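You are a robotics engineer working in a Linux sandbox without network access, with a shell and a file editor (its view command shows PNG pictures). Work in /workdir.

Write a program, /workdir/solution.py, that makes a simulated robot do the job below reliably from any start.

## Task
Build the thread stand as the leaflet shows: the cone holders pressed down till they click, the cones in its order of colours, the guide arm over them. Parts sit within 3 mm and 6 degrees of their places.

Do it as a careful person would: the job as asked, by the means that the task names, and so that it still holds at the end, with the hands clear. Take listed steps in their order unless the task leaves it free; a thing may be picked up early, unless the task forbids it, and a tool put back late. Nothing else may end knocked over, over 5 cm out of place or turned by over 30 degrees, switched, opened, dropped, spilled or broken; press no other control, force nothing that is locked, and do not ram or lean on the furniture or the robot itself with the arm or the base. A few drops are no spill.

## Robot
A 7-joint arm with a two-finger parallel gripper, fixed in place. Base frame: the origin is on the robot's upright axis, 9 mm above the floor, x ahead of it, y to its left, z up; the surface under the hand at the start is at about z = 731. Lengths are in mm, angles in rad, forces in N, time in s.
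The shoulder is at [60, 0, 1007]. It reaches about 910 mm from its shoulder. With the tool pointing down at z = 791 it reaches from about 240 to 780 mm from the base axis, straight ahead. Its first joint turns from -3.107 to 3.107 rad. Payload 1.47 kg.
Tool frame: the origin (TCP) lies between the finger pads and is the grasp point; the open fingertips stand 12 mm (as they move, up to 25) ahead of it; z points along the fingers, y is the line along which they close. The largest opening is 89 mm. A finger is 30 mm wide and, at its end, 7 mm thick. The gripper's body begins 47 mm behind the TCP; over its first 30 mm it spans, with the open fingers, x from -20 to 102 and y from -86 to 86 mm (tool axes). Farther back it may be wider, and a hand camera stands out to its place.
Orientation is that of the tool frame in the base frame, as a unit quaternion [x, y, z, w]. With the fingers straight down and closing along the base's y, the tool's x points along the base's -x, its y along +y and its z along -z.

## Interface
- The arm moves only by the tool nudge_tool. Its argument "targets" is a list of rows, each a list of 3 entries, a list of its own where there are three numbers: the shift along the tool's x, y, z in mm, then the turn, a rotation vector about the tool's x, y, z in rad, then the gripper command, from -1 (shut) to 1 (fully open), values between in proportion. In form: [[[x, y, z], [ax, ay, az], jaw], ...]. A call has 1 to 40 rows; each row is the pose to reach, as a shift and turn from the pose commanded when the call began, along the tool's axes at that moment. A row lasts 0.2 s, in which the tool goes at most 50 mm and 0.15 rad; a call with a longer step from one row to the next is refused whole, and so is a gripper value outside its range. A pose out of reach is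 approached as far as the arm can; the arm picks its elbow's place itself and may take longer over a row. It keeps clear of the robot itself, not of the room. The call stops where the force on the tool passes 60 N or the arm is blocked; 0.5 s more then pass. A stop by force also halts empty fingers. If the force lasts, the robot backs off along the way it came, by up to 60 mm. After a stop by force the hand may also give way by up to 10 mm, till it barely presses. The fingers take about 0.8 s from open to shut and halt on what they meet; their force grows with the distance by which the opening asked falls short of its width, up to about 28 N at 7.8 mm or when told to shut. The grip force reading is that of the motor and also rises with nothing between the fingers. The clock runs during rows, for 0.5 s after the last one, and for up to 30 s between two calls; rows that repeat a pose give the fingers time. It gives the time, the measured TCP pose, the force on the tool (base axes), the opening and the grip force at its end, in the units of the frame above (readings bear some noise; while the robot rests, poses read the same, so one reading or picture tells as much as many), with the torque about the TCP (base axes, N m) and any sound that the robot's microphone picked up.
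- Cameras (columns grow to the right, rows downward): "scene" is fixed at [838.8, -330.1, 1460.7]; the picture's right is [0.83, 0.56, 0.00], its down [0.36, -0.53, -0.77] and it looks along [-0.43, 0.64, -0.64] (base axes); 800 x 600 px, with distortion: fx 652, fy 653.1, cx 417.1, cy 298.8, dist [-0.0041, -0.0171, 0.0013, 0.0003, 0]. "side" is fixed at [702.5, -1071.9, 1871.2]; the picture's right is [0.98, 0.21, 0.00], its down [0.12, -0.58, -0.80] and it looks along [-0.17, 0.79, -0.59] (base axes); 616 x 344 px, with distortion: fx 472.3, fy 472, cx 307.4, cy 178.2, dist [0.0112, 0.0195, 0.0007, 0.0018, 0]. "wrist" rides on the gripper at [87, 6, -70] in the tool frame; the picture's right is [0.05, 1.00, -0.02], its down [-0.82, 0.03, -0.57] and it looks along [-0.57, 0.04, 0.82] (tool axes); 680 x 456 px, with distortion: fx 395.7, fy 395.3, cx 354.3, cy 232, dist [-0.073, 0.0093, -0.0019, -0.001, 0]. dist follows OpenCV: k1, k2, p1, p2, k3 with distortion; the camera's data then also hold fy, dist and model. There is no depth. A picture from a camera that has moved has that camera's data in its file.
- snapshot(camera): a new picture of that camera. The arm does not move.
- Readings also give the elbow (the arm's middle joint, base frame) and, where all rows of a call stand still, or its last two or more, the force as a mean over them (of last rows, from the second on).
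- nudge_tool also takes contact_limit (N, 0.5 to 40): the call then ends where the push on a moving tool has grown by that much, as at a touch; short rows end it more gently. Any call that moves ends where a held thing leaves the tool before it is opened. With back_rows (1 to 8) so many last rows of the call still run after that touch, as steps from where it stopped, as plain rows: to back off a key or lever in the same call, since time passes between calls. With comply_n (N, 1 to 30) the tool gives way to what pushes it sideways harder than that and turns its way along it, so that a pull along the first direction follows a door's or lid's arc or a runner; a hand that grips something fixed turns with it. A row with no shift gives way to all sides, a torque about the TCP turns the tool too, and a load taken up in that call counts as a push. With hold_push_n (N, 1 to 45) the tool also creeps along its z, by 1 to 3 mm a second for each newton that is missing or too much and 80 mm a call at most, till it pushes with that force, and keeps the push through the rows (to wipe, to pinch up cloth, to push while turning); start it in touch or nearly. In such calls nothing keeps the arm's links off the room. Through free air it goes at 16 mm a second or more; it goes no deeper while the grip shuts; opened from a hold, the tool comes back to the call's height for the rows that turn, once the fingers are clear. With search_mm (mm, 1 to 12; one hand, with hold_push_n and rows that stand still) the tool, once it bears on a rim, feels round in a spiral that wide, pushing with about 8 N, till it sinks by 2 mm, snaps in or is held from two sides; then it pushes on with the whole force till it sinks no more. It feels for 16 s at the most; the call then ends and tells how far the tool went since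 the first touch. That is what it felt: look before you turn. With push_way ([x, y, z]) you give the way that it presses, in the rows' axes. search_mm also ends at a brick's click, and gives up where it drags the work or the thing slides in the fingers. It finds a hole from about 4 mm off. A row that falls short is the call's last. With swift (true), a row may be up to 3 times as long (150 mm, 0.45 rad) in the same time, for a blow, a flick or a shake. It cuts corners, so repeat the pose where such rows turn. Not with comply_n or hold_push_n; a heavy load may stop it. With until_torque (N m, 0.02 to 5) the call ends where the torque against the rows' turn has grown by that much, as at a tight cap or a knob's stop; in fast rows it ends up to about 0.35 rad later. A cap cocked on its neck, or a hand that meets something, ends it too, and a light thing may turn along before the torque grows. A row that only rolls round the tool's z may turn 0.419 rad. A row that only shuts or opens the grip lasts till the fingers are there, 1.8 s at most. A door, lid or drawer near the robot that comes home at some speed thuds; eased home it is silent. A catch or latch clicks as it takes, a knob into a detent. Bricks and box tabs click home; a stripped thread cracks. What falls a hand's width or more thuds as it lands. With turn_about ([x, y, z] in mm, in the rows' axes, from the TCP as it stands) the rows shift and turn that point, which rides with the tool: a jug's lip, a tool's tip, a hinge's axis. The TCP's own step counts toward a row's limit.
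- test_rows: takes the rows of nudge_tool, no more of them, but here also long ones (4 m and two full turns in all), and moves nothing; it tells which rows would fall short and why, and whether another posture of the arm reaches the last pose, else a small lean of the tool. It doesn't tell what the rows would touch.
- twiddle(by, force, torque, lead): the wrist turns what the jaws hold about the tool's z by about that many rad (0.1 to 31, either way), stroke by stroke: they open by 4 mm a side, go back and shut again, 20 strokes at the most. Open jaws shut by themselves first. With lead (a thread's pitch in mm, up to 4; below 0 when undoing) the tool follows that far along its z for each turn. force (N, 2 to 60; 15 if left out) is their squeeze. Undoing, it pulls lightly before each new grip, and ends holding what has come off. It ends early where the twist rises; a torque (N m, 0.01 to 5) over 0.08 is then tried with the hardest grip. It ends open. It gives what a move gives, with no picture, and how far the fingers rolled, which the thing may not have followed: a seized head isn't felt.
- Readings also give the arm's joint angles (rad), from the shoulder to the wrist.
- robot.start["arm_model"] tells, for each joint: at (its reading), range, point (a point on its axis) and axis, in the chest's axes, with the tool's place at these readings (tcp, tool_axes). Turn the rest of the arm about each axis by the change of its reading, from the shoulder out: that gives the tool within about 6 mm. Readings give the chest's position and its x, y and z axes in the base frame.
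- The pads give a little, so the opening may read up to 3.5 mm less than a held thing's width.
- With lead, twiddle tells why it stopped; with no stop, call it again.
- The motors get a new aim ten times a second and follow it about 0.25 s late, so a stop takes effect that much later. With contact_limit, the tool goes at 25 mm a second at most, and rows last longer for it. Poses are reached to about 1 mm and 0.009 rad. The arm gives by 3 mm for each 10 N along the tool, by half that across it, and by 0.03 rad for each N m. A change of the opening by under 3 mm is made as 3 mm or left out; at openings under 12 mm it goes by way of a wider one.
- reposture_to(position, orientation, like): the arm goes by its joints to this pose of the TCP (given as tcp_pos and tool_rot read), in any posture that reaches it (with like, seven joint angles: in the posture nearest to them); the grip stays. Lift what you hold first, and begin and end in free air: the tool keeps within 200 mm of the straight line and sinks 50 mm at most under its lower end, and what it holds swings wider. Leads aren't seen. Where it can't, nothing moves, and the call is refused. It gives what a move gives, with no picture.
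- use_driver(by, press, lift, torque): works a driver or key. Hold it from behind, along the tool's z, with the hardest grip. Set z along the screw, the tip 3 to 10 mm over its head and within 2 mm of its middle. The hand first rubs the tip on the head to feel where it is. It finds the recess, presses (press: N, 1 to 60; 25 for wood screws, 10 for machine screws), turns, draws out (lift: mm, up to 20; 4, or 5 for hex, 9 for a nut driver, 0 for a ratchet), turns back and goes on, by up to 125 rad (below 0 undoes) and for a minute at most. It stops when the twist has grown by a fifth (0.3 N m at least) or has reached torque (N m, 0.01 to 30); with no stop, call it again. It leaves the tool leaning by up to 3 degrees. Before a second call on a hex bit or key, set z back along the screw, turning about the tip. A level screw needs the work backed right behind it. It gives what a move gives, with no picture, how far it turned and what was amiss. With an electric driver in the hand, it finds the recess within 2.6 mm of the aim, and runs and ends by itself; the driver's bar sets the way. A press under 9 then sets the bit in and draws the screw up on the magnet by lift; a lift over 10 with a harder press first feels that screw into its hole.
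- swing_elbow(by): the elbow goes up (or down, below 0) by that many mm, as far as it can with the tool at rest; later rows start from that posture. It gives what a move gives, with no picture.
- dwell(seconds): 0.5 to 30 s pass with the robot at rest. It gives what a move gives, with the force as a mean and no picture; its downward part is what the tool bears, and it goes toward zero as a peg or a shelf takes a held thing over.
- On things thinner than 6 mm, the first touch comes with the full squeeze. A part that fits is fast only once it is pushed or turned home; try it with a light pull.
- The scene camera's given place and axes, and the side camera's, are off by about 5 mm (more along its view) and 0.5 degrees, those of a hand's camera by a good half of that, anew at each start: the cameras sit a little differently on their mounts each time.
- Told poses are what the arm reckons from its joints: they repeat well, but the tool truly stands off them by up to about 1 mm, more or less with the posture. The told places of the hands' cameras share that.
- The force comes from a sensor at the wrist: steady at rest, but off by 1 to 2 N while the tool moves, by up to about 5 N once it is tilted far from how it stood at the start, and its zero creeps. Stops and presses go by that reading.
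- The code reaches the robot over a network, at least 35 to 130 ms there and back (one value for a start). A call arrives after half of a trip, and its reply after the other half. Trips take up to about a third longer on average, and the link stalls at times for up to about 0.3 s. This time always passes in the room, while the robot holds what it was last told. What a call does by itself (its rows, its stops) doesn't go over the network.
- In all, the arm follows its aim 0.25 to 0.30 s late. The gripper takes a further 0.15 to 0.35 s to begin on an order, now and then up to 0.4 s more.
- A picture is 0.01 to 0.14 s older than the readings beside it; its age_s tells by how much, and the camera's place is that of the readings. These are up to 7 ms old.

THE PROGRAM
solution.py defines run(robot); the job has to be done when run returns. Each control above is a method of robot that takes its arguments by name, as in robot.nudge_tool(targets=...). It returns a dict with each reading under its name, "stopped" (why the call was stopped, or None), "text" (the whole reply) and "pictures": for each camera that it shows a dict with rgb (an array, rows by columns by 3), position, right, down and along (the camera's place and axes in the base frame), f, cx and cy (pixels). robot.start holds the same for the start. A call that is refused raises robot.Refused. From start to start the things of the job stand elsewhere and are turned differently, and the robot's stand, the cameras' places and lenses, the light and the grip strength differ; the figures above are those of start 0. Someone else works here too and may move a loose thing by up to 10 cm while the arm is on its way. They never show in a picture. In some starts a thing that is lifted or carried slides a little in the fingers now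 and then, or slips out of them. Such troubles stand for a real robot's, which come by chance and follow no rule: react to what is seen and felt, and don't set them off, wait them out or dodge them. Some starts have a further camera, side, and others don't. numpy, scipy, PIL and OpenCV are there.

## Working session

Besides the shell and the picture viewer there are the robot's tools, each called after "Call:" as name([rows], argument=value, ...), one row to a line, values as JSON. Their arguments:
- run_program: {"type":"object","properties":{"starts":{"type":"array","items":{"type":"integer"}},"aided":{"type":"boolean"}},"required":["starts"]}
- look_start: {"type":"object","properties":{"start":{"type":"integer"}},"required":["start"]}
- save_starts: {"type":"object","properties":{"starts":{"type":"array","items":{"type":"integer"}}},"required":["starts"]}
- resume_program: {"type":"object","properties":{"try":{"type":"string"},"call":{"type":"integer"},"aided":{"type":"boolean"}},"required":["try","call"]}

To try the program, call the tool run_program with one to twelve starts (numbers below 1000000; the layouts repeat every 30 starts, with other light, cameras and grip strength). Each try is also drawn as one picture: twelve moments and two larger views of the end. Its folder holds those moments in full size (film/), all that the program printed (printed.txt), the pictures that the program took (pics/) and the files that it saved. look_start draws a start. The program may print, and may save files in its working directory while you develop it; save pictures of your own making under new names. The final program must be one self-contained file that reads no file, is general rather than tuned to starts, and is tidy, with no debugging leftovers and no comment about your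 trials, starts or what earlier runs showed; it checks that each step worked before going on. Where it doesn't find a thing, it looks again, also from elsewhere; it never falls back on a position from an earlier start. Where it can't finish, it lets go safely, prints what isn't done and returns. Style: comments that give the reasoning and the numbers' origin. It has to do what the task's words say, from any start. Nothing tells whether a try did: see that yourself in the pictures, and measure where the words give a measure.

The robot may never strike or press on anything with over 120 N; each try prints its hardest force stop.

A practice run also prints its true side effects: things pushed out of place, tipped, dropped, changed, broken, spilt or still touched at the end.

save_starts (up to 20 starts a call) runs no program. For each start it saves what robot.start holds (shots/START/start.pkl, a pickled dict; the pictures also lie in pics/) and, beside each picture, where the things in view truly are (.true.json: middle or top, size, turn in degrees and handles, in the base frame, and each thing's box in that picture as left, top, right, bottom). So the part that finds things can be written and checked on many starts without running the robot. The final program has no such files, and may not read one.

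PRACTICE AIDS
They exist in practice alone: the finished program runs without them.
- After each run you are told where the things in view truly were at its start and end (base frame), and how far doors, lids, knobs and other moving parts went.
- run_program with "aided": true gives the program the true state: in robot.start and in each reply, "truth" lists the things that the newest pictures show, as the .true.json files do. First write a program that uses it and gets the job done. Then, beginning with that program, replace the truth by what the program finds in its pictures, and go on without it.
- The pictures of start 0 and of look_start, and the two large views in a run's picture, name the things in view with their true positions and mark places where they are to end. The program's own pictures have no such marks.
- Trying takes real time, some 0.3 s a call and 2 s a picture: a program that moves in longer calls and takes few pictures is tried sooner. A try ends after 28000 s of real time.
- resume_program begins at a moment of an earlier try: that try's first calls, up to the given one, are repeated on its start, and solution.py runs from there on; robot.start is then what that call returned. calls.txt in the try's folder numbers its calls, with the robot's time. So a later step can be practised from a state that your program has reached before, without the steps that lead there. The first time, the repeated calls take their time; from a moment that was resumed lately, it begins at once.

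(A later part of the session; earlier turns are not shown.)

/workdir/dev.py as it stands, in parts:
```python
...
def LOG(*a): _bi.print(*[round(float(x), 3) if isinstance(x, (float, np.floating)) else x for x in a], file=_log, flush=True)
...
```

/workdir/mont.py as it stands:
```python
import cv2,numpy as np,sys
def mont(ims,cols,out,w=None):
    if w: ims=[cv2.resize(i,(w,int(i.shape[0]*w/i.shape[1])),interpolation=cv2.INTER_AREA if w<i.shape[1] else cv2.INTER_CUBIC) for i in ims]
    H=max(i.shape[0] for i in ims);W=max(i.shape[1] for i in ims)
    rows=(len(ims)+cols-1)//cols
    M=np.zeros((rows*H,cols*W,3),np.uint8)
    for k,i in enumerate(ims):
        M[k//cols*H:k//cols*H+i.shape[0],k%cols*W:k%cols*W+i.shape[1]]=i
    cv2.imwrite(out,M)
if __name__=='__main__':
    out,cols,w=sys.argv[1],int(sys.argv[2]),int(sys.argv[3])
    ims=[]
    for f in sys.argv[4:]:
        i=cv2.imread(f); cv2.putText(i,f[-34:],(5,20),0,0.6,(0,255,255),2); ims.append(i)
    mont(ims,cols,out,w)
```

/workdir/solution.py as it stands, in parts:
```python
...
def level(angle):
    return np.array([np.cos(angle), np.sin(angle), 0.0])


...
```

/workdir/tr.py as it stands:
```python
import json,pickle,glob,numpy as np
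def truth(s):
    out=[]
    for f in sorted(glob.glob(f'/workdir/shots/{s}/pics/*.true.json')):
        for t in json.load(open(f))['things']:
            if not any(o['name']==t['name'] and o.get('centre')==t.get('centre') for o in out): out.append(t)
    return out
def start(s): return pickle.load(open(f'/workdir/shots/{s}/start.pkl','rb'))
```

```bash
        """Put the held part on the bench, by touch, and look at how it came to rest."""
        arm, scene = self.arm, self.scene
        tool, _ = self.aim_at(goals)
        self.travel(tool.shifted(40 * UP), 60)
        with contextlib.suppress(Trouble):
            scene.sight_held(self.look())
            tool, _ = self.aim_at(goals)
        self.travel(tool.shifted(20 * UP), 20)
        arm.lower(tool.shifted(-2 * UP), 3, 2.0)
        self.let_go(OVER_ALL)
        self.look_round(tool.p)

    # ---- putting a part in its place

    def thread(self, slot):
        """Bring the held part over its pin or hole and 10 mm on. Gives the setting's plan."""
        arm, scene, kind = self.arm, self.scene, self.scene.held.kind
        stroke = scene.stroke(kind)
        tool, drop = self.aim_at(self.plan.seat_goals(kind, slot))
        for attempt in range(4):
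            self.travel(tool.shifted((stroke + 22) * UP), 60)
            view = self.look()
            scene.sight_stand(view, scene.sight_held(view))
            tool, drop = self.aim_at(self.plan.seat_goals(kind, slot))
            if norm(turn_of(tool.R @ arm.aim.R.T)) > 0.15:
                continue     # it hangs differently at the new lean, so look again from there
            arm.glide([tool.shifted((stroke + 12) * UP), tool.shifted((stroke + 5) * UP)])
            # The chamfers take up 2 mm; pushing the arm aside by that much takes about 10 N.
            entered = tool.shifted((stroke - 10) * UP)
            if not arm.lower(entered, 10, 1.5):
                return tool, drop
            LOG("RIM", arm.tool.p[2] - tool.p[2] - stroke)
            if arm.tool.p[2] < entered.p[2] + 5:
                return tool, drop
            arm.shift(15 * UP)
        raise Trouble("it bears on something instead of sliding on")

    def press_till_click(self, home):
        """Press on past home, where the arm's give turns each 3 mm into 10 N, up to about 50 N."""
        arm = self.arm
        for beyond in (4, 8, 12, 15):
            stopped = arm.follow(arm.line(arm.aim, home.shifted(-beyond * UP), 1.2))
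            LOG("PRESS", beyond, arm.tool.p - home.p, arm.force, arm.heard)
            if stopped or self.clicked():
                break
        arm.follow([arm.aim.at_height(arm.tool.p[2])])

    def clicked(self):
        return "snap" in self.arm.heard or "click" in self.arm.heard

    def insert(self, slot):
        arm, scene, kind = self.arm, self.scene, self.scene.held.kind
        tool, drop = self.thread(slot)
        if drop:
            arm.lower(tool.shifted(drop * UP), 12)
        elif kind == "holder":
            # Its catch begins to bear 13 mm above the seat.
            arm.lower(tool.shifted(16 * UP), 15)
            self.press_till_click(tool)
        else:
            arm.lower(tool.shifted(8 * UP), 15)
            arm.lower(tool.shifted(-10 * UP), 12, 1.2)
        LOG("OVER SEAT", arm.tool.p - tool.p, drop)
        top = scene.seat(kind, slot).p[2] + HEIGHT[kind] * scene.base.scale - scene.floor
        self.let_go(max(top + 30, OVER_ALL))

    def press_from_above(self, kind, slot, height):
        """Push down a part that sits too high, with the fingertips on either side of its pin."""
        arm, seat = self.arm, self.scene.seat(kind, slot)
        gap = {"mast": 0, "guide": 0, "holder": 14, "dish": 48}.get(kind, 18)
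        top = seat.p + HEIGHT[kind] * self.scene.base.scale * UP
        home = Pose(top + tip_ahead(gap) * UP, hand_axes(seat.yaw + np.pi / 2))
        self.travel(self.plan.raised(home.shifted((height + 25) * UP), OVER_ALL))
        arm.grip(gap)
        arm.lower(home.shifted((height + 3) * UP), 10)
        if kind == "holder":
            self.press_till_click(home)
        else:
            arm.lower(home.shifted(-5 * UP), 15, 1.2)
        arm.glide([self.plan.raised(home.shifted(40 * UP), OVER_ALL)], 30)
        arm.grip(WIDE_OPEN)

    def is_seated(self, kind, slot):
        """Whether the part is seen in its place, if need be after pressing it down."""
        scene = self.scene
        for attempt in range(3):
            height = scene.height_over_seat(kind, slot, self.look())
            if height is None:
                return False
            if height < 3 and (kind != "holder" or self.clicked()):
                seat = scene.base.pose.inverse() @ scene.seat(kind, slot)
                scene.built.append(Body(kind, seat, scene.base.scale))
                return True
            if attempt < 2:
                self.press_from_above(kind, slot, height)
        raise Stuck(f"it stays {height:.0f} mm above its seat" if height >= 3 else
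                    "no click was heard")

    def recover(self, kind, slot, trouble):
        """Get the hand free and empty, and find out where things are now."""
        arm, scene = self.arm, self.scene
        where = arm.tool.p
        if isinstance(trouble, Lost) or arm.reply["grasp_force"] < 1 or arm.opening < 5:
            scene.held = None
        if scene.held:
            arm.shift(scene.stroke(kind) * UP)
            part = scene.held.moved(arm.tool @ scene.held.pose)
            self.set_down([goal for goals in self.plan.stopovers(part) for goal in goals])
            return False
        arm.grip(max(arm.opening, grip_width(scene.model(kind)) + 12))
        arm.glide([self.plan.raised(arm.aim.shifted(40 * UP), OVER_ALL)], 30)
        arm.set_opening(WIDE_OPEN)
        if norm((where - scene.seat(kind, slot).p)[:2]) < 40 and self.is_seated(kind, slot):
            return True
        self.seek(kind, where)
        return False

    def mount(self, kind, slot):
        """Put one part in its place, starting over after each mishap."""
        trouble = None
        self.arm.heard = ""
        for _ in range(10):
            try:
                if trouble and self.recover(kind, slot, trouble):
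                    return
                trouble = None
                part, goals, direct = self.choose(kind, slot)
                self.pick(part, goals)
                if not direct:
                    self.set_down(goals)
                    continue
                self.insert(slot)
                if self.is_seated(kind, slot):
                    return
                raise Lost("the picture doesn't show it in its place")
            except Trouble as error:
                trouble = error
                print(f"{NAME[kind]}: {trouble}")
        raise Stuck(trouble or "it can't be brought to its seat")


def run(robot):
    job = Job(robot)
    job.survey()
    order = job.read_order()
    steps = [(kind, slot) for kind in ("dish", "cushion", "holder") for slot in (-1, 0, 1)]
    steps += list(zip(order, (-1, 0, 1))) + [("mast", 0), ("guide", 0)]
    for kind, slot in steps:
        LOG("=====", kind, slot)
        job.mount(kind, slot)
    job.rise()
E
python3 - <<'E'
import sys; sys.path.insert(0,'/workdir')
from ed import sub
sub('00','import copy','import contextlib\nimport copy','from scipy.spatial.transform','from scipy.spatial import cKDTree\nfrom scipy.spatial.transform',
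'''hold their part."""
''','''hold their part."""


class Stuck(Exception):
    """A step that trying again won't mend."""
''')
sub('30','''         "guide": 1, "rest": 1}
''','''         "guide": 1, "rest": 1, "mast": 1}
NAME = {"dish": "dish", "cushion": "cushion", "holder": "cone holder", "mast": "mast",
        "rest": "mast's rest", "guide": "guide arm", **{c: c + " cone" for c in CONES}}
# The height of each part's foot over the bench when it is in its place.
SEAT = {"dish": 13.3, "cushion": 17.6, "holder": 27.3, "mast": 12.0, **dict.fromkeys(CONES, 27.0)}
CAP_DEPTH = 24.0                        # how far the mast goes into the guide arm's cap
''')
sub('50','def find_leaflet(views, near, yaw):','def find_leaflet(views, near, yaw, coarse=True):','in ((260, 20, 0.8), (30, 5, 0.15)):','in [(260, 20, 0.8)] * coarse + [(30, 5, 0.15)]:')
sub('dev.py',"k[:8] != 'stopped '} or '')","k[:7] != 'stopped'} or '', (reply['stopped'] or '')[:52])")
E
sh mk.sh
```

```text
(no output)
```

Call:
run_program(starts=[1,2,20])

```text
start 1: the program ran to its end; ended at 548 s after 267 calls; force stops 0; side effects: none; picture: runs/011_start1/film.png
truly, at the start (base frame, mm): spool dish middle [112.0, 655.0, 739.0], turned -89.0 degrees; spool cushion middle [193.0, 445.0, 739.0], turned -21.0 degrees; gold topstitch cone middle [750.0, 58.0, 786.0], turned 7.0 degrees; spool dish middle [177.0, 611.0, 739.0], turned 136.0 degrees; spool cushion middle [136.0, 524.0, 739.0], turned 107.0 degrees; rust topstitch cone middle [324.0, 176.0, 786.0], turned 49.0 degrees; spool dish middle [4.0, 556.0, 739.0], turned 76.0 degrees; spool cushion middle [259.0, 262.0, 739.0], turned 126.0 degrees; navy topstitch cone middle [480.0, 136.0, 786.0], turned 173.0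 degrees; square mast middle [670.0, 251.0, 864.0], turned -171.0 degrees; thread guide arm middle [275.0, 614.0, 749.0], turned -71.0 degrees; cone holder middle [560.0, 60.0, 754.0], turned 174.0 degrees; cone holder middle [473.0, 21.0, 754.0], turned -137.0 degrees; cone holder middle [365.0, 123.0, 754.0], turned -81.0 degrees
truly, at the end (base frame, mm): spool dish middle [394.0, 344.0, 753.0], turned 121.0 degrees; spool cushion middle [334.0, 409.0, 756.0], turned -143.0 degrees; gold topstitch cone middle [334.0, 408.0, 814.0], turned -41.0 degrees; spool dish middle [453.0, 279.0, 753.0], turned 69.0 degrees; spool cushion middle [394.0, 344.0, 756.0], turned -24.0 degrees; rust topstitch cone middle [394.0, 344.0, 814.0], turned -33.0 degrees; spool dish middle [334.0, 409.0, 753.0], turned -68.0 degrees; spool cushion middle [453.0, 280.0, 756.0], turned -33.0 degrees; navy topstitch cone middle [453.0, 280.0, 814.0], turned 107.0 degrees; square mast middle [437.0, 383.0, 870.0], turned 132.0 degrees; thread guide arm middle [413.0, 361.0, 980.0], turned -48.0 degrees; cone holder middle [334.0, 409.0, 782.0], turned 118.0 degrees; cone holder middle [394.0, 344.0, 782.0], turned -176.0 degrees; cone holder middle [453.0, 279.0, 782.0], turned -107.0 degrees; thread stand base middle [410.0, 358.0, 780.0], turned -48.0 degrees; thread stand leaflet middle [553.0, 599.0, 866.0], turned -43.0 degrees
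cone holder: the picture no longer shows the cone holder where it was
mast: the picture shows that something near it has moved
guide arm: the picture doesn't show it in its place

start 2: the program crashed; ended at 379 s after 128 calls; force stops 0; side effects: none; picture: runs/011_start2/film.png
truly, at the start (base frame, mm): spool dish middle [246.0, 326.0, 751.0], turned -97.0 degrees; spool cushion middle [79.0, 426.0, 751.0], turned -120.0 degrees; gold topstitch cone middle [789.0, 146.0, 799.0], turned -66.0 degrees; spool dish middle [314.0, 260.0, 751.0], turned -45.0 degrees; spool cushion middle [318.0, 460.0, 751.0], turned 39.0 degrees; rust topstitch cone middle [380.0, 149.0, 799.0], turned -56.0 degrees; spool dish middle [195.0, 431.0, 751.0], turned 6.0 degrees; spool cushion middle [162.0, 537.0, 751.0], turned -156.0 degrees; navy topstitch cone middle [549.0, 369.0, 799.0], turned 9.0 degrees; square mast middle [667.0, 151.0, 875.0], turned 28.0 degrees; thread guide arm middle [340.0, 601.0, 761.0], turned -64.0 degrees; cone holder middle [488.0, 46.0, 767.0], turned 73.0 degrees; cone holder middle [529.0, 107.0, 767.0], turned -82.0 degrees; cone holder middle [405.0, 87.0, 767.0], turned -49.0 degrees; thread stand base middle [461.0, 283.0, 792.0], turned -65.0 degrees
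truly, at the end (base frame, mm): spool dish middle [441.0, 275.0, 765.0], turned 106.0 degrees; spool cushion middle [79.0, 426.0, 751.0], turned -120.0 degrees; gold topstitch cone middle [789.0, 146.0, 799.0], turned -66.0 degrees; spool dish middle [276.0, 327.0, 751.0], turned -44.0 degrees; spool cushion middle [318.0, 460.0, 751.0], turned 39.0 degrees; rust topstitch cone middle [380.0, 149.0, 799.0], turned -56.0 degrees; spool dish middle [405.0, 354.0, 765.0], turned -132.0 degrees; spool cushion middle [162.0, 537.0, 751.0], turned -156.0 degrees; navy topstitch cone middle [549.0, 369.0, 799.0], turned 9.0 degrees; square mast middle [667.0, 151.0, 875.0], turned 28.0 degrees; thread guide arm middle [340.0, 601.0, 761.0], turned -64.0 degrees; cone holder middle [488.0, 46.0, 767.0], turned 73.0 degrees; cone holder middle [529.0, 107.0, 767.0], turned -82.0 degrees; cone holder middle [405.0, 87.0, 767.0], turned -49.0 degrees
dish: the picture no longer shows the dish where it was
dish: it lies where the hand can't take it
dish: it lies where the hand can't take it
dish: it lies where the hand can't take it
dish: it lies where the hand can't take it
dish: it lies where the hand can't take it
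dish: it lies where the hand can't take it
dish: it lies where the hand can't take it
dish: it lies where the hand can't take it
dish: it lies where the hand can't take it
Traceback (most recent call last):
  File "solution.py", line 1728, in run
    try: _run(robot)
         ~~~~^^^^^^^
  File "solution.py", line 1696, in run
    job.mount(kind, slot)
    ~~~~~~~~~^^^^^^^^^^^^
  File "solution.py", line 1685, in mount
    raise Stuck(trouble or "it can't be brought to its seat")
<run_path>.Stuck: it lies where the hand can't take it

start 20: the program ran to its end; ended at 713 s after 370 calls; force stops 0; side effects: none; picture: runs/011_start20/film.png
truly, at the start (base frame, mm): spool dish middle [315.0, 315.0, 755.0], turned 149.0 degrees; spool cushion middle [70.0, 669.0, 754.0], turned 19.0 degrees; gold topstitch cone middle [413.0, 283.0, 801.0], turned 15.0 degrees; spool dish middle [299.0, 586.0, 755.0], turned 46.0 degrees; spool cushion middle [462.0, 525.0, 754.0], turned 179.0 degrees; rust topstitch cone middle [891.0, 180.0, 801.0], turned -98.0 degrees; spool dish middle [243.0, 437.0, 755.0], turned -95.0 degrees; spool cushion middle [218.0, 523.0, 754.0], turned -133.0 degrees; navy topstitch cone middle [539.0, 81.0, 801.0], turned 30.0 degrees; square mast middle [632.0, 243.0, 875.0], turned 125.0 degrees; thread guide arm middle [182.0, 706.0, 764.0], turned 133.0 degrees; cone holder middle [778.0, 227.0, 770.0], turned 3.0 degrees; cone holder middle [596.0, 23.0, 770.0], turned -65.0 degrees; cone holder middle [510.0, 190.0, 770.0], turned 140.0 degrees; thread stand base middle [468.0, 376.0, 794.0], turned -26.0 degrees; mast rest middle [632.0, 243.0, 767.0], turned -55.0 degrees
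truly, at the end (base frame, mm): spool dish middle [536.0, 321.0, 768.0], turned 116.0 degrees; spool cushion middle [537.0, 321.0, 771.0], turned -72.0 degrees; gold topstitch cone middle [384.0, 394.0, 827.0], turned -49.0 degrees; spool dish middle [383.0, 395.0, 768.0], turned -47.0 degrees; spool cushion middle [383.0, 395.0, 771.0], turned 101.0 degrees; rust topstitch cone middle [459.0, 359.0, 827.0], turned -135.0 degrees; spool dish middle [459.0, 358.0, 768.0], turned -158.0 degrees; spool cushion middle [460.0, 359.0, 771.0], turned 170.0 degrees; navy topstitch cone middle [536.0, 323.0, 827.0], turned 10.0 degrees; square mast middle [484.0, 409.0, 881.0], turned 64.0 degrees; thread guide arm middle [470.0, 381.0, 988.0], turned -26.0 degrees; cone holder middle [536.0, 321.0, 796.0], turned -87.0 degrees; cone holder middle [383.0, 395.0, 796.0], turned -78.0 degrees; cone holder middle [459.0, 358.0, 796.0], turned 61.0 degrees; thread stand base middle [468.0, 377.0, 794.0], turned -26.0 degrees; thread stand leaflet middle [637.0, 664.0, 882.0], turned -45.0 degrees
cushion: it slipped out of the fingers
cushion: the fingers closed to 41 mm, not on its 49 mm
cushion: the fingers closed to 39 mm, not on its 49 mm
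cushion: the fingers closed to 48 mm, not on its 49 mm
cushion: the fingers closed to 41 mm, not on its 49 mm
cushion: the fingers closed to 42 mm, not on its 49 mm
cushion: the fingers closed to 41 mm, not on its 49 mm
cushion: the fingers closed to 41 mm, not on its 49 mm
cushion: the fingers closed to 42 mm, not on its 49 mm
guide arm: the picture doesn't show it in its place
```

```bash
cd /workdir && grep -n "anew\|ANEW" runs/011_start2/log.txt | head -12; echo; grep -n "grip<pick" runs/011_start20/log.txt | cut -c1-120 | sed -n 4,16p; grep -n "PLACED\|MAST\|PRESS\|share\|ORDER" runs/011_start1/log.txt | cut -c1-150; grep -n "PLACED guide\|MAST\|RIM\|real" runs/011_start20/log.txt; grep -c raise_elbow runs/011*/log.txt
```

```text
137:   anew fit_level 0.806 [276.15 328.   752.62] 0.0 0.72
138:   anew fit_level 0.806 [276.01 328.06 752.62] 3.142 0.743
139:   anew fit_level 0.791 [276.19 328.03 752.62] 0.0 0.719
140:   anew fit_level 0.791 [275.99 328.05 752.62] 3.142 0.746
141:ANEW dish (array([275.99, 328.05, 752.62]), 3.141592653589793)

150:    143.8 grip<pick<mount [218.2 524.  775.7] F [-0.2  0.3  2.1] op 41.6 1.8 q3 0.1  
176:    163.9 grip<pick<mount [216.9 524.7 775.7] F [-0.4  0.1  1. ] op 40.7 1.2 q3 0.1  
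200:    183.7 grip<pick<mount [216.7 524.  775.8] F [-0.5  0.3  0.8] op 39.1 1.2 q3 0.1  
224:    203.3 grip<pick<mount [216.1 524.  775.3] F [-0.4  0.   0.6] op 47.6 1.0 q3 0.1  stopped in row 3: the held thin
250:    222.9 grip<pick<mount [460.9 526.1 776.4] F [-0.4  0.   3.2] op 41.2 0.6 q3 -0.0  
276:    241.6 grip<pick<mount [459.9 527.  776.2] F [-0.7 -0.1  2.5] op 40.7 1.5 q3 0.0  stopped in row 3: the held thin
304:    269.3 grip<pick<mount [216.2 525.2 775.8] F [-0.3  0.6  2.2] op 41.6 0.8 q3 0.1  
328:    288.0 grip<pick<mount [216.  525.6 776. ] F [-0.6 -0.1  2.6] op 41.2 2.3 q3 0.1  stopped in row 3: the held thin
355:    316.4 grip<pick<mount [ 69.9 670.6 776.2] F [-0.6  0.2  1. ] op 40.7 1.2 q3 0.2  
379:    335.4 grip<pick<mount [ 69.  670.3 776. ] F [-0.4  0.1  2.1] op 40.7 1.1 q3 0.2  stopped in row 3: the held thin
404:    354.5 grip<pick<mount [ 69.1 670.8 777. ] F [-0.4  0.5  1.9] op 41.6 1.3 q3 0.2  
428:    373.5 grip<pick<mount [ 68.4 670.8 776.4] F [-0.5  0.   2.1] op 40.7 1.6 q3 0.2  stopped in row 3: the held thin
457:    404.9 grip<pick<mount [596.5  23.8 792. ] F [-0.6 -0.1  0.4] op 34.5 27.9 q3 -0.3  
47:ORDER ['gold', 'rust', 'navy']
52:ORDER ['gold', 'rust', 'navy']
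78:PLACED dish [-0.3   0.15  0.13] 0.318 0.929 0.938
104:PLACED dish [-0.66 -0.09  0.62] 0.486 0.899 0.949
130:PLACED dish [-0.29 -0.22 -0.34] 0.145 0.93 0.96
156:PLACED cushion [-0.18 -0.1  -0.05] 0.1 0.926 0.975
182:PLACED cushion [-0.19  0.01 -0.44] 0.119 0.929 0.976
210:PLACED cushion [ 0.15 -0.04 -0.54] 0.086 0.927 0.971
235:PRESS 4 [ 0.76  0.07 15.96] [ -7.5 -14.1  32.8] 
238:PRESS 8 [ 0.86 -0.13  3.46] [-2.4 -6.5 16.9] 
241:PRESS 12 [ 0.86 -0.03 -0.04] [-2.6 -6.7 16.7] snap
248:PLACED holder [ 0.04 -0.09  0.33] 0.277 0.678 0.899
255:   share navy [0.4809706]
273:   share rust [None, 0.5855373]
274:   share navy [0.51764226, 0.37117168]
307:PRESS 4 [ 0.57  0.42 15.77] [-11.  -13.   32.9] 
310:PRESS 8 [ 0.47 -0.18  4.57] [ -7.1 -10.   18.6] 
313:PRESS 12 [ 0.47 -0.18  0.47] [-6.9 -9.5 17.6] snap
320:PLACED holder [ 0.03 -0.12  0.56] 0.305 0.692 0.878
344:PRESS 4 [ 1.05 -0.15 16.22] [-10.9 -10.3  33.9] 
347:PRESS 8 [ 0.95 -0.65  3.32] [-4.5 -5.6 16.8] 
350:PRESS 12 [ 0.85 -0.85 -0.18] [-5.  -6.  18.9] snap
358:PLACED holder [ 0.04 -0.09  0.53] 0.179 0.702 0.876
387:PLACED gold [-0.01 -0.17 -0.87] 0.094 0.861 0.714
414:PLACED rust [0.03 0.21 0.15] 0.236 0.868 0.711
420:   share navy [0.5342267]
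442:PLACED navy [-0.05  0.13 -0.2 ] 0.374 0.873 0.596
450:   share guide [0.19965348]
471:   share guide [0.34629545]
493:PLACED mast [ 0.05  0.06 -0.57] 0.118 0.662 None
515:MAST top [  1.31  59.51 252.96] 0.683
524:PLACED guide [ 0.04 -0.06 -2.31] 0.308 0.303 0.603
529:PLACED guide [-0.07  0.09 -0.93] 0.708 0.393 0.624
697:MAST top [  0.29  59.72 253.1 ] 0.609
706:PLACED guide [-0.    0.19 -2.01] 0.512 0.332 0.539
711:PLACED guide [-0.15 -0.19  6.75] 0.195 0.403 0.561
721:PLACED guide [-0.49 -0.05  1.97] 1.146 0.665 0.458
724:real 781.888 cpu 29.671
runs/011_start1/log.txt:7
runs/011_start2/log.txt:14
runs/011_start20/log.txt:7
```

```bash
cd /workdir && sed -n '478,494p;512,526p' runs/011_start1/log.txt | cut -c1-150; tail -48 runs/011_start1/calls.txt | awk '{printf "%s:%s ",$1,$2}'; echo; grep "grip<pick" runs/011_start1/log.txt | cut -c1-100 | sed -n 4,6p; grep -B2 " 143.8 " runs/011_start20/calls.txt; python3 off.py 011_start1 "[-7,-6,-3,-2]" 2 680
```

```text
    489.7 grip<pick<mount [668.2 250.4 974.4] F [0.  0.6 0.4] op 13.9 25.0 q3 0.3  
GRIP 13.345 13.9
ROUTE 60 20.221
    494.4 glide<travel<thread<insert<mou [ 439.5  384.6 1040. ] F [ 0.4  0.  -0.3] op 13.9 24.3 q3 0.2  
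  VIEW 68 thread<insert<mount
HELD [ -0.11   1.18 232.59] [1.53 1.18 0.95] [-0.41  0.55  0.05] 0.878
BASE [-2.03 -0.83  0.  ] -0.096 0.747
    496.6 glide<thread<insert<mount [ 437.9  383.2 1023.5] F [ 0.5  0.4 -0.5] op 13.6 24.7 q3 0.2  
    499.2 lower<thread<insert<mount [ 437.9  383.3 1008.4] F [ 0.4  0.4 -0.5] op 13.6 24.8 q3 0.2  
    500.9 lower<insert<mount [437.8 383.1 988. ] F [ 0.3  0.4 -0.2] op 13.6 25.0 q3 0.2  
    504.6 lower<insert<mount [438.2 384.  980. ] F [0.  0.3 0.8] op 13.6 25.2 q3 0.2  stopped in row 15: the force on the tool changed by 
OVER SEAT [ 0.53  1.28 -0.11] 0
    506.3 grip<let_go<insert<mount [437.8 382.8 980.1] F [0.2 0.7 0.1] op 24.8 0.0 q3 0.2  
    508.3 glide<let_go<insert<mount [ 437.6  382.4 1046. ] F [0.1 0.5 0.2] op 24.8 0.1 q3 0.2  
  VIEW 69 is_seated<mount
PLACED mast [ 0.05  0.06 -0.57] 0.118 0.662 None
===== guide 0
  VIEW 72 thread<insert<mount
HELD [ 0.3  -0.44 33.37] [ 0.09 -0.44  0.06] [ 0.13 -0.24  0.06] 0.906
BASE [0.54 0.34 0.  ] 0.119 0.793
MAST top [  1.31  59.51 252.96] 0.683
    531.9 glide<thread<insert<mount [ 439.4  382.3 1029.6] F [ 0.4  0.3 -0.5] op 23.5 24.8 q3 0.4  
    534.7 lower<thread<insert<mount [ 439.9  383.2 1014.3] F [ 0.2  0.1 -0.4] op 23.5 24.5 q3 0.4  
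    535.8 lower<insert<mount [ 440.   382.9 1008.1] F [ 0.2  0.5 -0.7] op 23.5 24.9 q3 0.4  
    539.4 lower<insert<mount [ 440.2  383.4 1001.6] F [0.1 0.2 0.9] op 23.5 25.0 q3 0.4  stopped in row 15: the force on the tool changed by 
OVER SEAT [0.9  0.78 1.36] 0
    541.0 grip<let_go<insert<mount [ 439.1  383.1 1001.5] F [0.3 0.3 0.4] op 35.4 0.0 q3 0.4  
    543.0 glide<let_go<insert<mount [ 439.5  383.4 1051.6] F [0.4 0.2 0.2] op 35.4 0.2 q3 0.4  
  VIEW 73 is_seated<mount
PLACED guide [ 0.04 -0.06 -2.31] 0.308 0.303 0.603
PRINT guide arm: the picture doesn't show it in its place
    544.5 grip<recover<mount [ 439.5  383.3 1051.5] F [0.4 0.3 0.3] op 35.4 0.1 q3 0.4  
220:461.9 221:463.5 222:465.5 223:465.6 224:469.6 225:469.7 226:471.5 227:473.3 228:476.0 229:476.1 230:478.6 231:478.6 232:482.5 233:482.6 234:484.9 235:487.7 236:487.8 237:489.7 238:494.4 239:494.5 240:496.6 241:499.2 242:500.9 243:504.6 244:506.3 245:508.3 246:508.4 247:514.9 248:515.9 249:516.0 250:518.2 251:519.2 252:521.5 253:521.6 254:523.5 255:529.5 256:529.6 257:531.9 258:534.7 259:535.8 260:539.4 261:541.0 262:543.0 263:543.1 264:544.5 265:546.3 266:546.4 267:548.1 
    146.5 grip<pick<mount [193.7 444.8 760.3] F [0.5 0.8 1.9] op 45.2 6.9 q3 -0.2  
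    176.1 grip<pick<mount [136.2 523.6 760.8] F [ 0.3 -0.7  3.3] op 45.2 7.5 q3 -0.1  
    206.7 grip<pick<mount [259.9 260.5 759.9] F [-0.1 -0.7  3.8] op 44.9 7.5 q3 -0.6  
77 141.7 s nudge_tool
78 141.8 s snapshot
79 143.8 s nudge_tool
```

View /workdir/v/a.png

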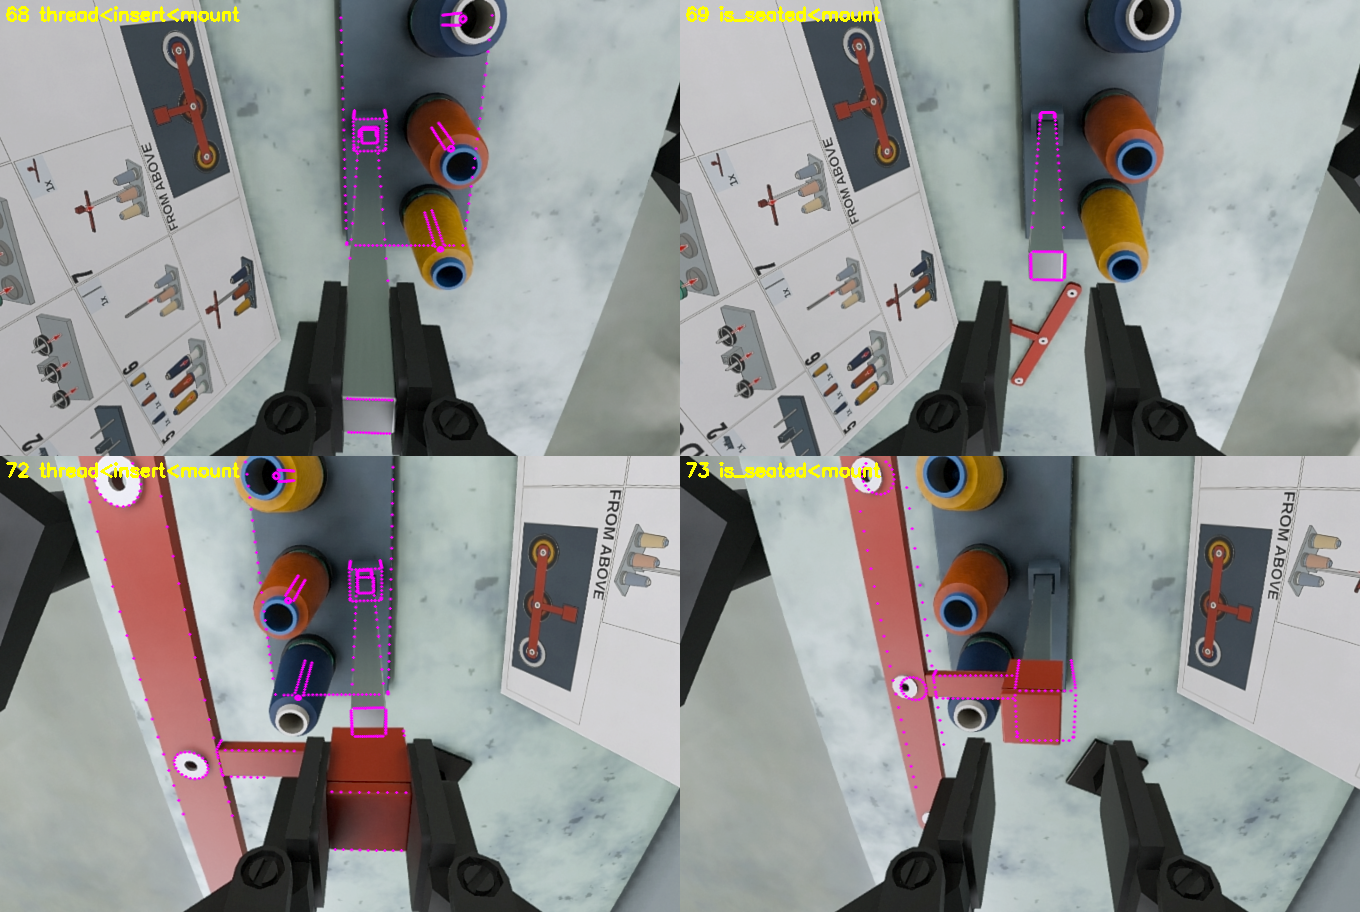

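```bash
cd /workdir && cat > e2.py <<'E'
def run(robot):
    L=lambda t,r: LOG(t,r['time_s'],r['tcp_pos'],r['ft_force'],r['opening'],r['grasp_force'],(r['stopped'] or '')[:40],r.get('heard'))
    N=lambda rows,**k: robot.nudge_tool(targets=rows,**k)
    R=Rotation.from_quat(robot.start['tool_rot']).as_matrix()
    Z=[0,0,0]
    def M(v,j,n=8): return N([[(R.T@np.array(v)*t).tolist(),Z,j] for t in np.linspace(0,1,n+1)[1:]])
    def T():
        r=robot.snapshot(camera='wrist')
        LOG([(t['name'],t['centre'],t['tilt'],t['yaw']) for t in r['truth'] if 'mast' in t['name'] or 'guide' in t['name'] or 'base' in t['name']])
    back=level(np.radians(-48+90))
    T()
    for i in range(4): L('press',M([0,0,-5.5],-1))
    T()
    L('up',M([0,0,22],-1)); T()
    L('open',N([[Z,Z,-0.1]]*3)); robot.dwell(seconds=2); T()
    L('close',N([[Z,Z,-1]]*3)); T()
    for i in range(4): L('back',M(3*back,-1,3))
    T()
    L('fwd',M(-12*back,-1)); T()
    L('open',N([[Z,Z,-0.1]]*3)); robot.dwell(seconds=2); T()
    robot.dwell(seconds=20); T()
E
cat src/[0-5]*.py e2.py dev.py > solution.py
```

```text
(no output)
```

Call:
resume_program(try="011_start1", call=260, aided=true)

```text
start 1: the program ran to its end; ended at 590 s after 25 calls; force stops 0; side effects: the hand isn't clear of ts arm; picture: runs/012_start1/film.png
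truly, at the start (base frame, mm): spool dish middle [112.0, 655.0, 739.0], turned -89.0 degrees; spool cushion middle [193.0, 445.0, 739.0], turned -21.0 degrees; gold topstitch cone middle [750.0, 58.0, 786.0], turned 7.0 degrees; spool dish middle [177.0, 611.0, 739.0], turned 136.0 degrees; spool cushion middle [136.0, 524.0, 739.0], turned 107.0 degrees; rust topstitch cone middle [324.0, 176.0, 786.0], turned 49.0 degrees; spool dish middle [4.0, 556.0, 739.0], turned 76.0 degrees; spool cushion middle [259.0, 262.0, 739.0], turned 126.0 degrees; navy topstitch cone middle [480.0, 136.0, 786.0], turned 173.0 degrees; square mast middle [670.0, 251.0, 864.0], turned -171.0 degrees; thread guide arm middle [275.0, 614.0, 749.0], turned -71.0 degrees; cone holder middle [560.0, 60.0, 754.0], turned 174.0 degrees; cone holder middle [473.0, 21.0, 754.0], turned -137.0 degrees; cone holder middle [365.0, 123.0, 754.0], turned -81.0 degrees
truly, at the end (base frame, mm): spool dish middle [394.0, 344.0, 753.0], turned 121.0 degrees; spool cushion middle [334.0, 409.0, 756.0], turned -143.0 degrees; gold topstitch cone middle [334.0, 408.0, 814.0], turned -41.0 degrees; spool dish middle [453.0, 279.0, 753.0], turned 69.0 degrees; spool cushion middle [394.0, 344.0, 756.0], turned -24.0 degrees; rust topstitch cone middle [394.0, 344.0, 814.0], turned -33.0 degrees; spool dish middle [334.0, 409.0, 753.0], turned -68.0 degrees; spool cushion middle [453.0, 280.0, 756.0], turned -33.0 degrees; navy topstitch cone middle [453.0, 280.0, 814.0], turned 107.0 degrees; square mast middle [437.0, 383.0, 870.0], turned 132.0 degrees; thread guide arm middle [414.0, 361.0, 980.0], turned -48.0 degrees; cone holder middle [334.0, 409.0, 782.0], turned 118.0 degrees; cone holder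 middle [394.0, 344.0, 782.0], turned -176.0 degrees; cone holder middle [453.0, 279.0, 782.0], turned -107.0 degrees; thread stand base middle [410.0, 358.0, 780.0], turned -48.0 degrees; thread stand leaflet middle [553.0, 599.0, 866.0], turned -43.0 degrees
```

```bash
cd /workdir && d=$(ls -d runs/* | tail -1); cat $d/log.txt | sed "s/, ('mast rest[^)]*)//; s/, ('thread stand base[^)]*)//"
```

```text
[('square mast', [439.0, 384.0, 870.0], 0, 132.0), ('thread guide arm', [419.0, 364.0, 981.0], 1, -48.0)]
press 541.7 [440.3, 383.9, 1001.3] [0.0, 0.0, 7.6] 23.5 25.5  None
press 544.0 [440.4, 384.2, 1001.4] [0.0, -0.2, 15.4] 23.5 25.3  None
press 546.2 [441.1, 384.7, 1001.5] [-1.0, -0.6, 22.0] 23.5 25.0  None
press 548.4 [441.6, 385.5, 1001.4] [-1.3, -1.9, 30.0] 23.5 25.2  None
[('square mast', [440.0, 386.0, 869.0], 1, 132.0), ('thread guide arm', [420.0, 367.0, 981.0], 1, -48.0)]
up 550.8 [439.3, 383.1, 1001.4] [0.3, 0.5, 1.1] 23.5 25.2  None
[('square mast', [439.0, 384.0, 870.0], 0, 132.0), ('thread guide arm', [418.0, 364.0, 982.0], 0, -48.0)]
open 552.5 [439.3, 383.1, 1001.4] [0.4, 0.3, 0.3] 40.1 0.1  None
[('square mast', [437.0, 383.0, 870.0], 1, 132.0), ('thread guide arm', [413.0, 361.0, 980.0], 3, -48.0)]
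close 557.0 [439.3, 383.1, 1001.5] [0.1, 0.4, 0.5] 24.1 25.0  None
[('square mast', [439.0, 385.0, 870.0], 0, 132.0), ('thread guide arm', [417.0, 365.0, 981.0], 2, -48.0)]
back 558.4 [441.0, 384.2, 1001.5] [-0.7, -0.5, 0.8] 24.1 24.6  None
back 559.6 [443.3, 386.0, 1001.5] [-1.5, -1.1, 1.2] 23.5 25.4  None
back 560.9 [444.5, 387.4, 1001.7] [-3.9, -3.3, 1.8] 23.5 25.1  None
back 562.1 [446.0, 388.7, 1001.5] [-6.7, -6.1, 2.5] 23.5 25.5  None
[('square mast', [442.0, 387.0, 870.0], 2, 132.0), ('thread guide arm', [423.0, 370.0, 982.0], 0, -48.0)]
fwd 564.5 [439.4, 382.5, 1001.6] [0.0, 0.4, 0.2] 23.5 25.2  None
[('square mast', [439.0, 384.0, 870.0], 0, 132.0), ('thread guide arm', [417.0, 364.0, 981.0], 1, -48.0)]
open 566.4 [439.3, 382.6, 1001.6] [0.2, 0.2, 0.3] 40.1 0.0  None
[('square mast', [437.0, 383.0, 870.0], 1, 132.0), ('thread guide arm', [414.0, 361.0, 980.0], 3, -48.0)]
[('square mast', [437.0, 383.0, 870.0], 1, 132.0), ('thread guide arm', [414.0, 361.0, 980.0], 3, -48.0)]
real 149.3 cpu 0.854
```

```bash
cd /workdir && cat > e2.py <<'E'
def run(robot):
    L=lambda t,r: LOG(t,r['time_s'],r['tcp_pos'][2],r['ft_force'],r['opening'],r['grasp_force'],r['stopped'])
    N=lambda rows,**k: robot.nudge_tool(targets=rows,**k)
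    Z=[0,0,0]
    for w in (50,46,43,40,36,33,30,0):
        j=2*w/89-1
        L(w,N([[Z,Z,j]]*2))
    L('open',N([[Z,Z,0.5]]*2))
    L(41,N([[Z,Z,2*41/89-1]]*3))
    for i in range(3): L('dwell',robot.dwell(seconds=1))
    L('open',N([[Z,Z,0.5]]*2))
    L(37,N([[Z,Z,2*37/89-1]]*3))
    for i in range(2): L('dwell',robot.dwell(seconds=1))
E
cat src/[0-5]*.py e2.py dev.py > solution.py
```

```text
(no output)
```

Call:
resume_program(try="011_start20", call=78)

```text
start 20: the program ran to its end; ended at 169 s after 17 calls; force stops 0; side effects: ts pad2 is still touched; picture: runs/013_start20/film.png
truly, at the start (base frame, mm): spool dish middle [315.0, 315.0, 755.0], turned 149.0 degrees; spool cushion middle [70.0, 669.0, 754.0], turned 19.0 degrees; gold topstitch cone middle [413.0, 283.0, 801.0], turned 15.0 degrees; spool dish middle [299.0, 586.0, 755.0], turned 46.0 degrees; spool cushion middle [462.0, 525.0, 754.0], turned 179.0 degrees; rust topstitch cone middle [891.0, 180.0, 801.0], turned -98.0 degrees; spool dish middle [243.0, 437.0, 755.0], turned -95.0 degrees; spool cushion middle [218.0, 523.0, 754.0], turned -133.0 degrees; navy topstitch cone middle [539.0, 81.0, 801.0], turned 30.0 degrees; square mast middle [632.0, 243.0, 875.0], turned 125.0 degrees; thread guide arm middle [182.0, 706.0, 764.0], turned 133.0 degrees; cone holder middle [778.0, 227.0, 770.0], turned 3.0 degrees; cone holder middle [596.0, 23.0, 770.0], turned -65.0 degrees; cone holder middle [510.0, 190.0, 770.0], turned 140.0 degrees; thread stand base middle [468.0, 376.0, 794.0], turned -26.0 degrees; mast rest middle [632.0, 243.0, 767.0], turned -55.0 degrees
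truly, at the end (base frame, mm): spool dish middle [535.0, 321.0, 768.0], turned 116.0 degrees; spool cushion middle [70.0, 669.0, 754.0], turned 19.0 degrees; gold topstitch cone middle [413.0, 283.0, 801.0], turned 15.0 degrees; spool dish middle [382.0, 395.0, 768.0], turned -47.0 degrees; spool cushion middle [462.0, 525.0, 754.0], turned 179.0 degrees; rust topstitch cone middle [891.0, 180.0, 801.0], turned -98.0 degrees; spool dish middle [459.0, 358.0, 768.0], turned -158.0 degrees; spool cushion middle [218.0, 524.0, 754.0], turned -131.0 degrees; navy topstitch cone middle [539.0, 81.0, 801.0], turned 30.0 degrees; square mast middle [632.0, 243.0, 875.0], turned 125.0 degrees; thread guide arm middle [182.0, 706.0, 764.0], turned 133.0 degrees; cone holder middle [778.0, 227.0, 770.0], turned 3.0 degrees; cone holder middle [596.0, 23.0, 770.0], turned -65.0 degrees; cone holder middle [510.0, 190.0, 770.0], turned 140.0 degrees; thread stand base middle [468.0, 376.0, 794.0], turned -26.0 degrees; thread stand leaflet middle [637.0, 664.0, 882.0], turned -45.0 degrees
```

```bash
cd /workdir && d=$(ls -d runs/* | tail -1); cat $d/log.txt; sed -n '150,153p;355,372p' runs/011_start20/log.txt | cut -c1-150; grep -n "VIEW" runs/011_start2/log.txt | sed -n 19,25p;  python3 off.py 011_start2 "[19,20,21,22]" 2 680
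```

```text
50 143.5 775.1 [-0.5, 0.1, 0.6] 49.9 0.0 None
46 144.6 775.4 [-0.5, 0.2, 1.1] 46.0 0.2 None
43 145.8 775.7 [-0.6, 0.2, 1.5] 42.8 1.5 None
40 147.3 775.6 [-0.4, -0.4, 0.9] 40.0 1.3 None
36 148.7 776.0 [-0.4, -0.4, 2.5] 35.6 1.3 None
33 150.2 775.7 [-0.5, -0.4, 3.0] 33.1 2.4 None
30 151.6 775.9 [-0.4, -0.4, 1.5] 29.9 2.7 None
0 153.7 776.1 [-0.5, -0.9, 3.1] 23.9 24.5 None
open 155.5 775.3 [-0.4, 0.1, 0.5] 66.5 0.1 None
41 157.6 775.9 [-0.4, 0.5, 1.5] 40.7 0.7 None
dwell 159.2 775.6 [-0.2, 0.4, 1.2] 41.2 1.3 None
dwell 160.8 775.6 [-0.4, 0.0, 1.0] 41.2 1.7 None
dwell 162.4 775.6 [-0.5, 0.0, 1.1] 40.7 1.1 None
open 164.0 775.6 [-0.3, 0.2, 0.5] 66.7 0.1 None
37 165.9 776.5 [-0.2, 0.5, 2.3] 37.5 1.3 None
dwell 167.5 775.8 [-0.5, 0.0, 1.5] 37.3 1.4 None
dwell 169.1 775.7 [-0.3, -0.1, 1.0] 37.3 1.3 None
real 27.349 cpu 0.382
    143.8 grip<pick<mount [218.2 524.  775.7] F [-0.2  0.3  2.1] op 41.6 1.8 q3 0.1  
GRIP 48.771 41.6
ROUTE 110 22.332
    144.9 glide<travel<thread<insert<mou [217.7 524.2 803.8] F [-0.3  0.3  0. ] op 41.2 1.0 q3 0.1  stopped in row 3: the held thing left the tool; th
    316.4 grip<pick<mount [ 69.9 670.6 776.2] F [-0.6  0.2  1. ] op 40.7 1.2 q3 0.2  
GRIP 48.771 40.7
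PRINT cushion: the fingers closed to 41 mm, not on its 49 mm
    318.0 grip<recover<mount [ 69.9 670.3 775.8] F [-0.6  0.   0.5] op 60.7 0.0 q3 0.2  
    320.5 glide<recover<mount [ 69.8 670.  911.8] F [-0.3 -0.1  0.4] op 60.7 0.1 q3 0.2  
ROUTE 135.0 60.0
    323.2 glide<travel<look_round<seek<r [ 159.3  633.  1081.2] F [-0.3 -0.1  0.3] op 88.8 0.2 q3 0.3  
  VIEW 58 look_round<seek<recover<mount
ROUTE 135.0 60.0
    325.8 glide<travel<look_round<seek<r [ -20.5  635.8 1081.8] F [-0.4 -0.2  0.2] op 88.8 0.0 q3 0.4  
  VIEW 59 look_round<seek<recover<mount
   anew fit_level 0.813 [ 68.88 669.45 756.  ] 0.0 0.819
   anew fit_level 0.738 [ 68.96 669.44 756.  ] 0.0 0.817
ANEW cushion (array([ 68.88, 669.45, 756.  ]), 0.0)
ROUTE 135.0 60.0
    329.0 glide<travel<pick<mount [ 69.2 670.2 911.6] F [-0.3  0.4  0.5] op 88.8 0.0 q3 0.2  
  VIEW 60 pick<mount
SIGHT cushion [ 69.35 670.08 751.3 ] [0.47 0.63 0.  ] yaw 0.0 tilt 0.0 sup 0.879 col 0.997
98:  VIEW 18 pick<mount
104:  VIEW 19 thread<insert<mount
113:  VIEW 20 is_seated<mount
118:  VIEW 21 pick<mount
124:  VIEW 22 pick<mount
131:  VIEW 23 look_round<seek<recover<mount
135:  VIEW 24 look_round<seek<recover<mount
```

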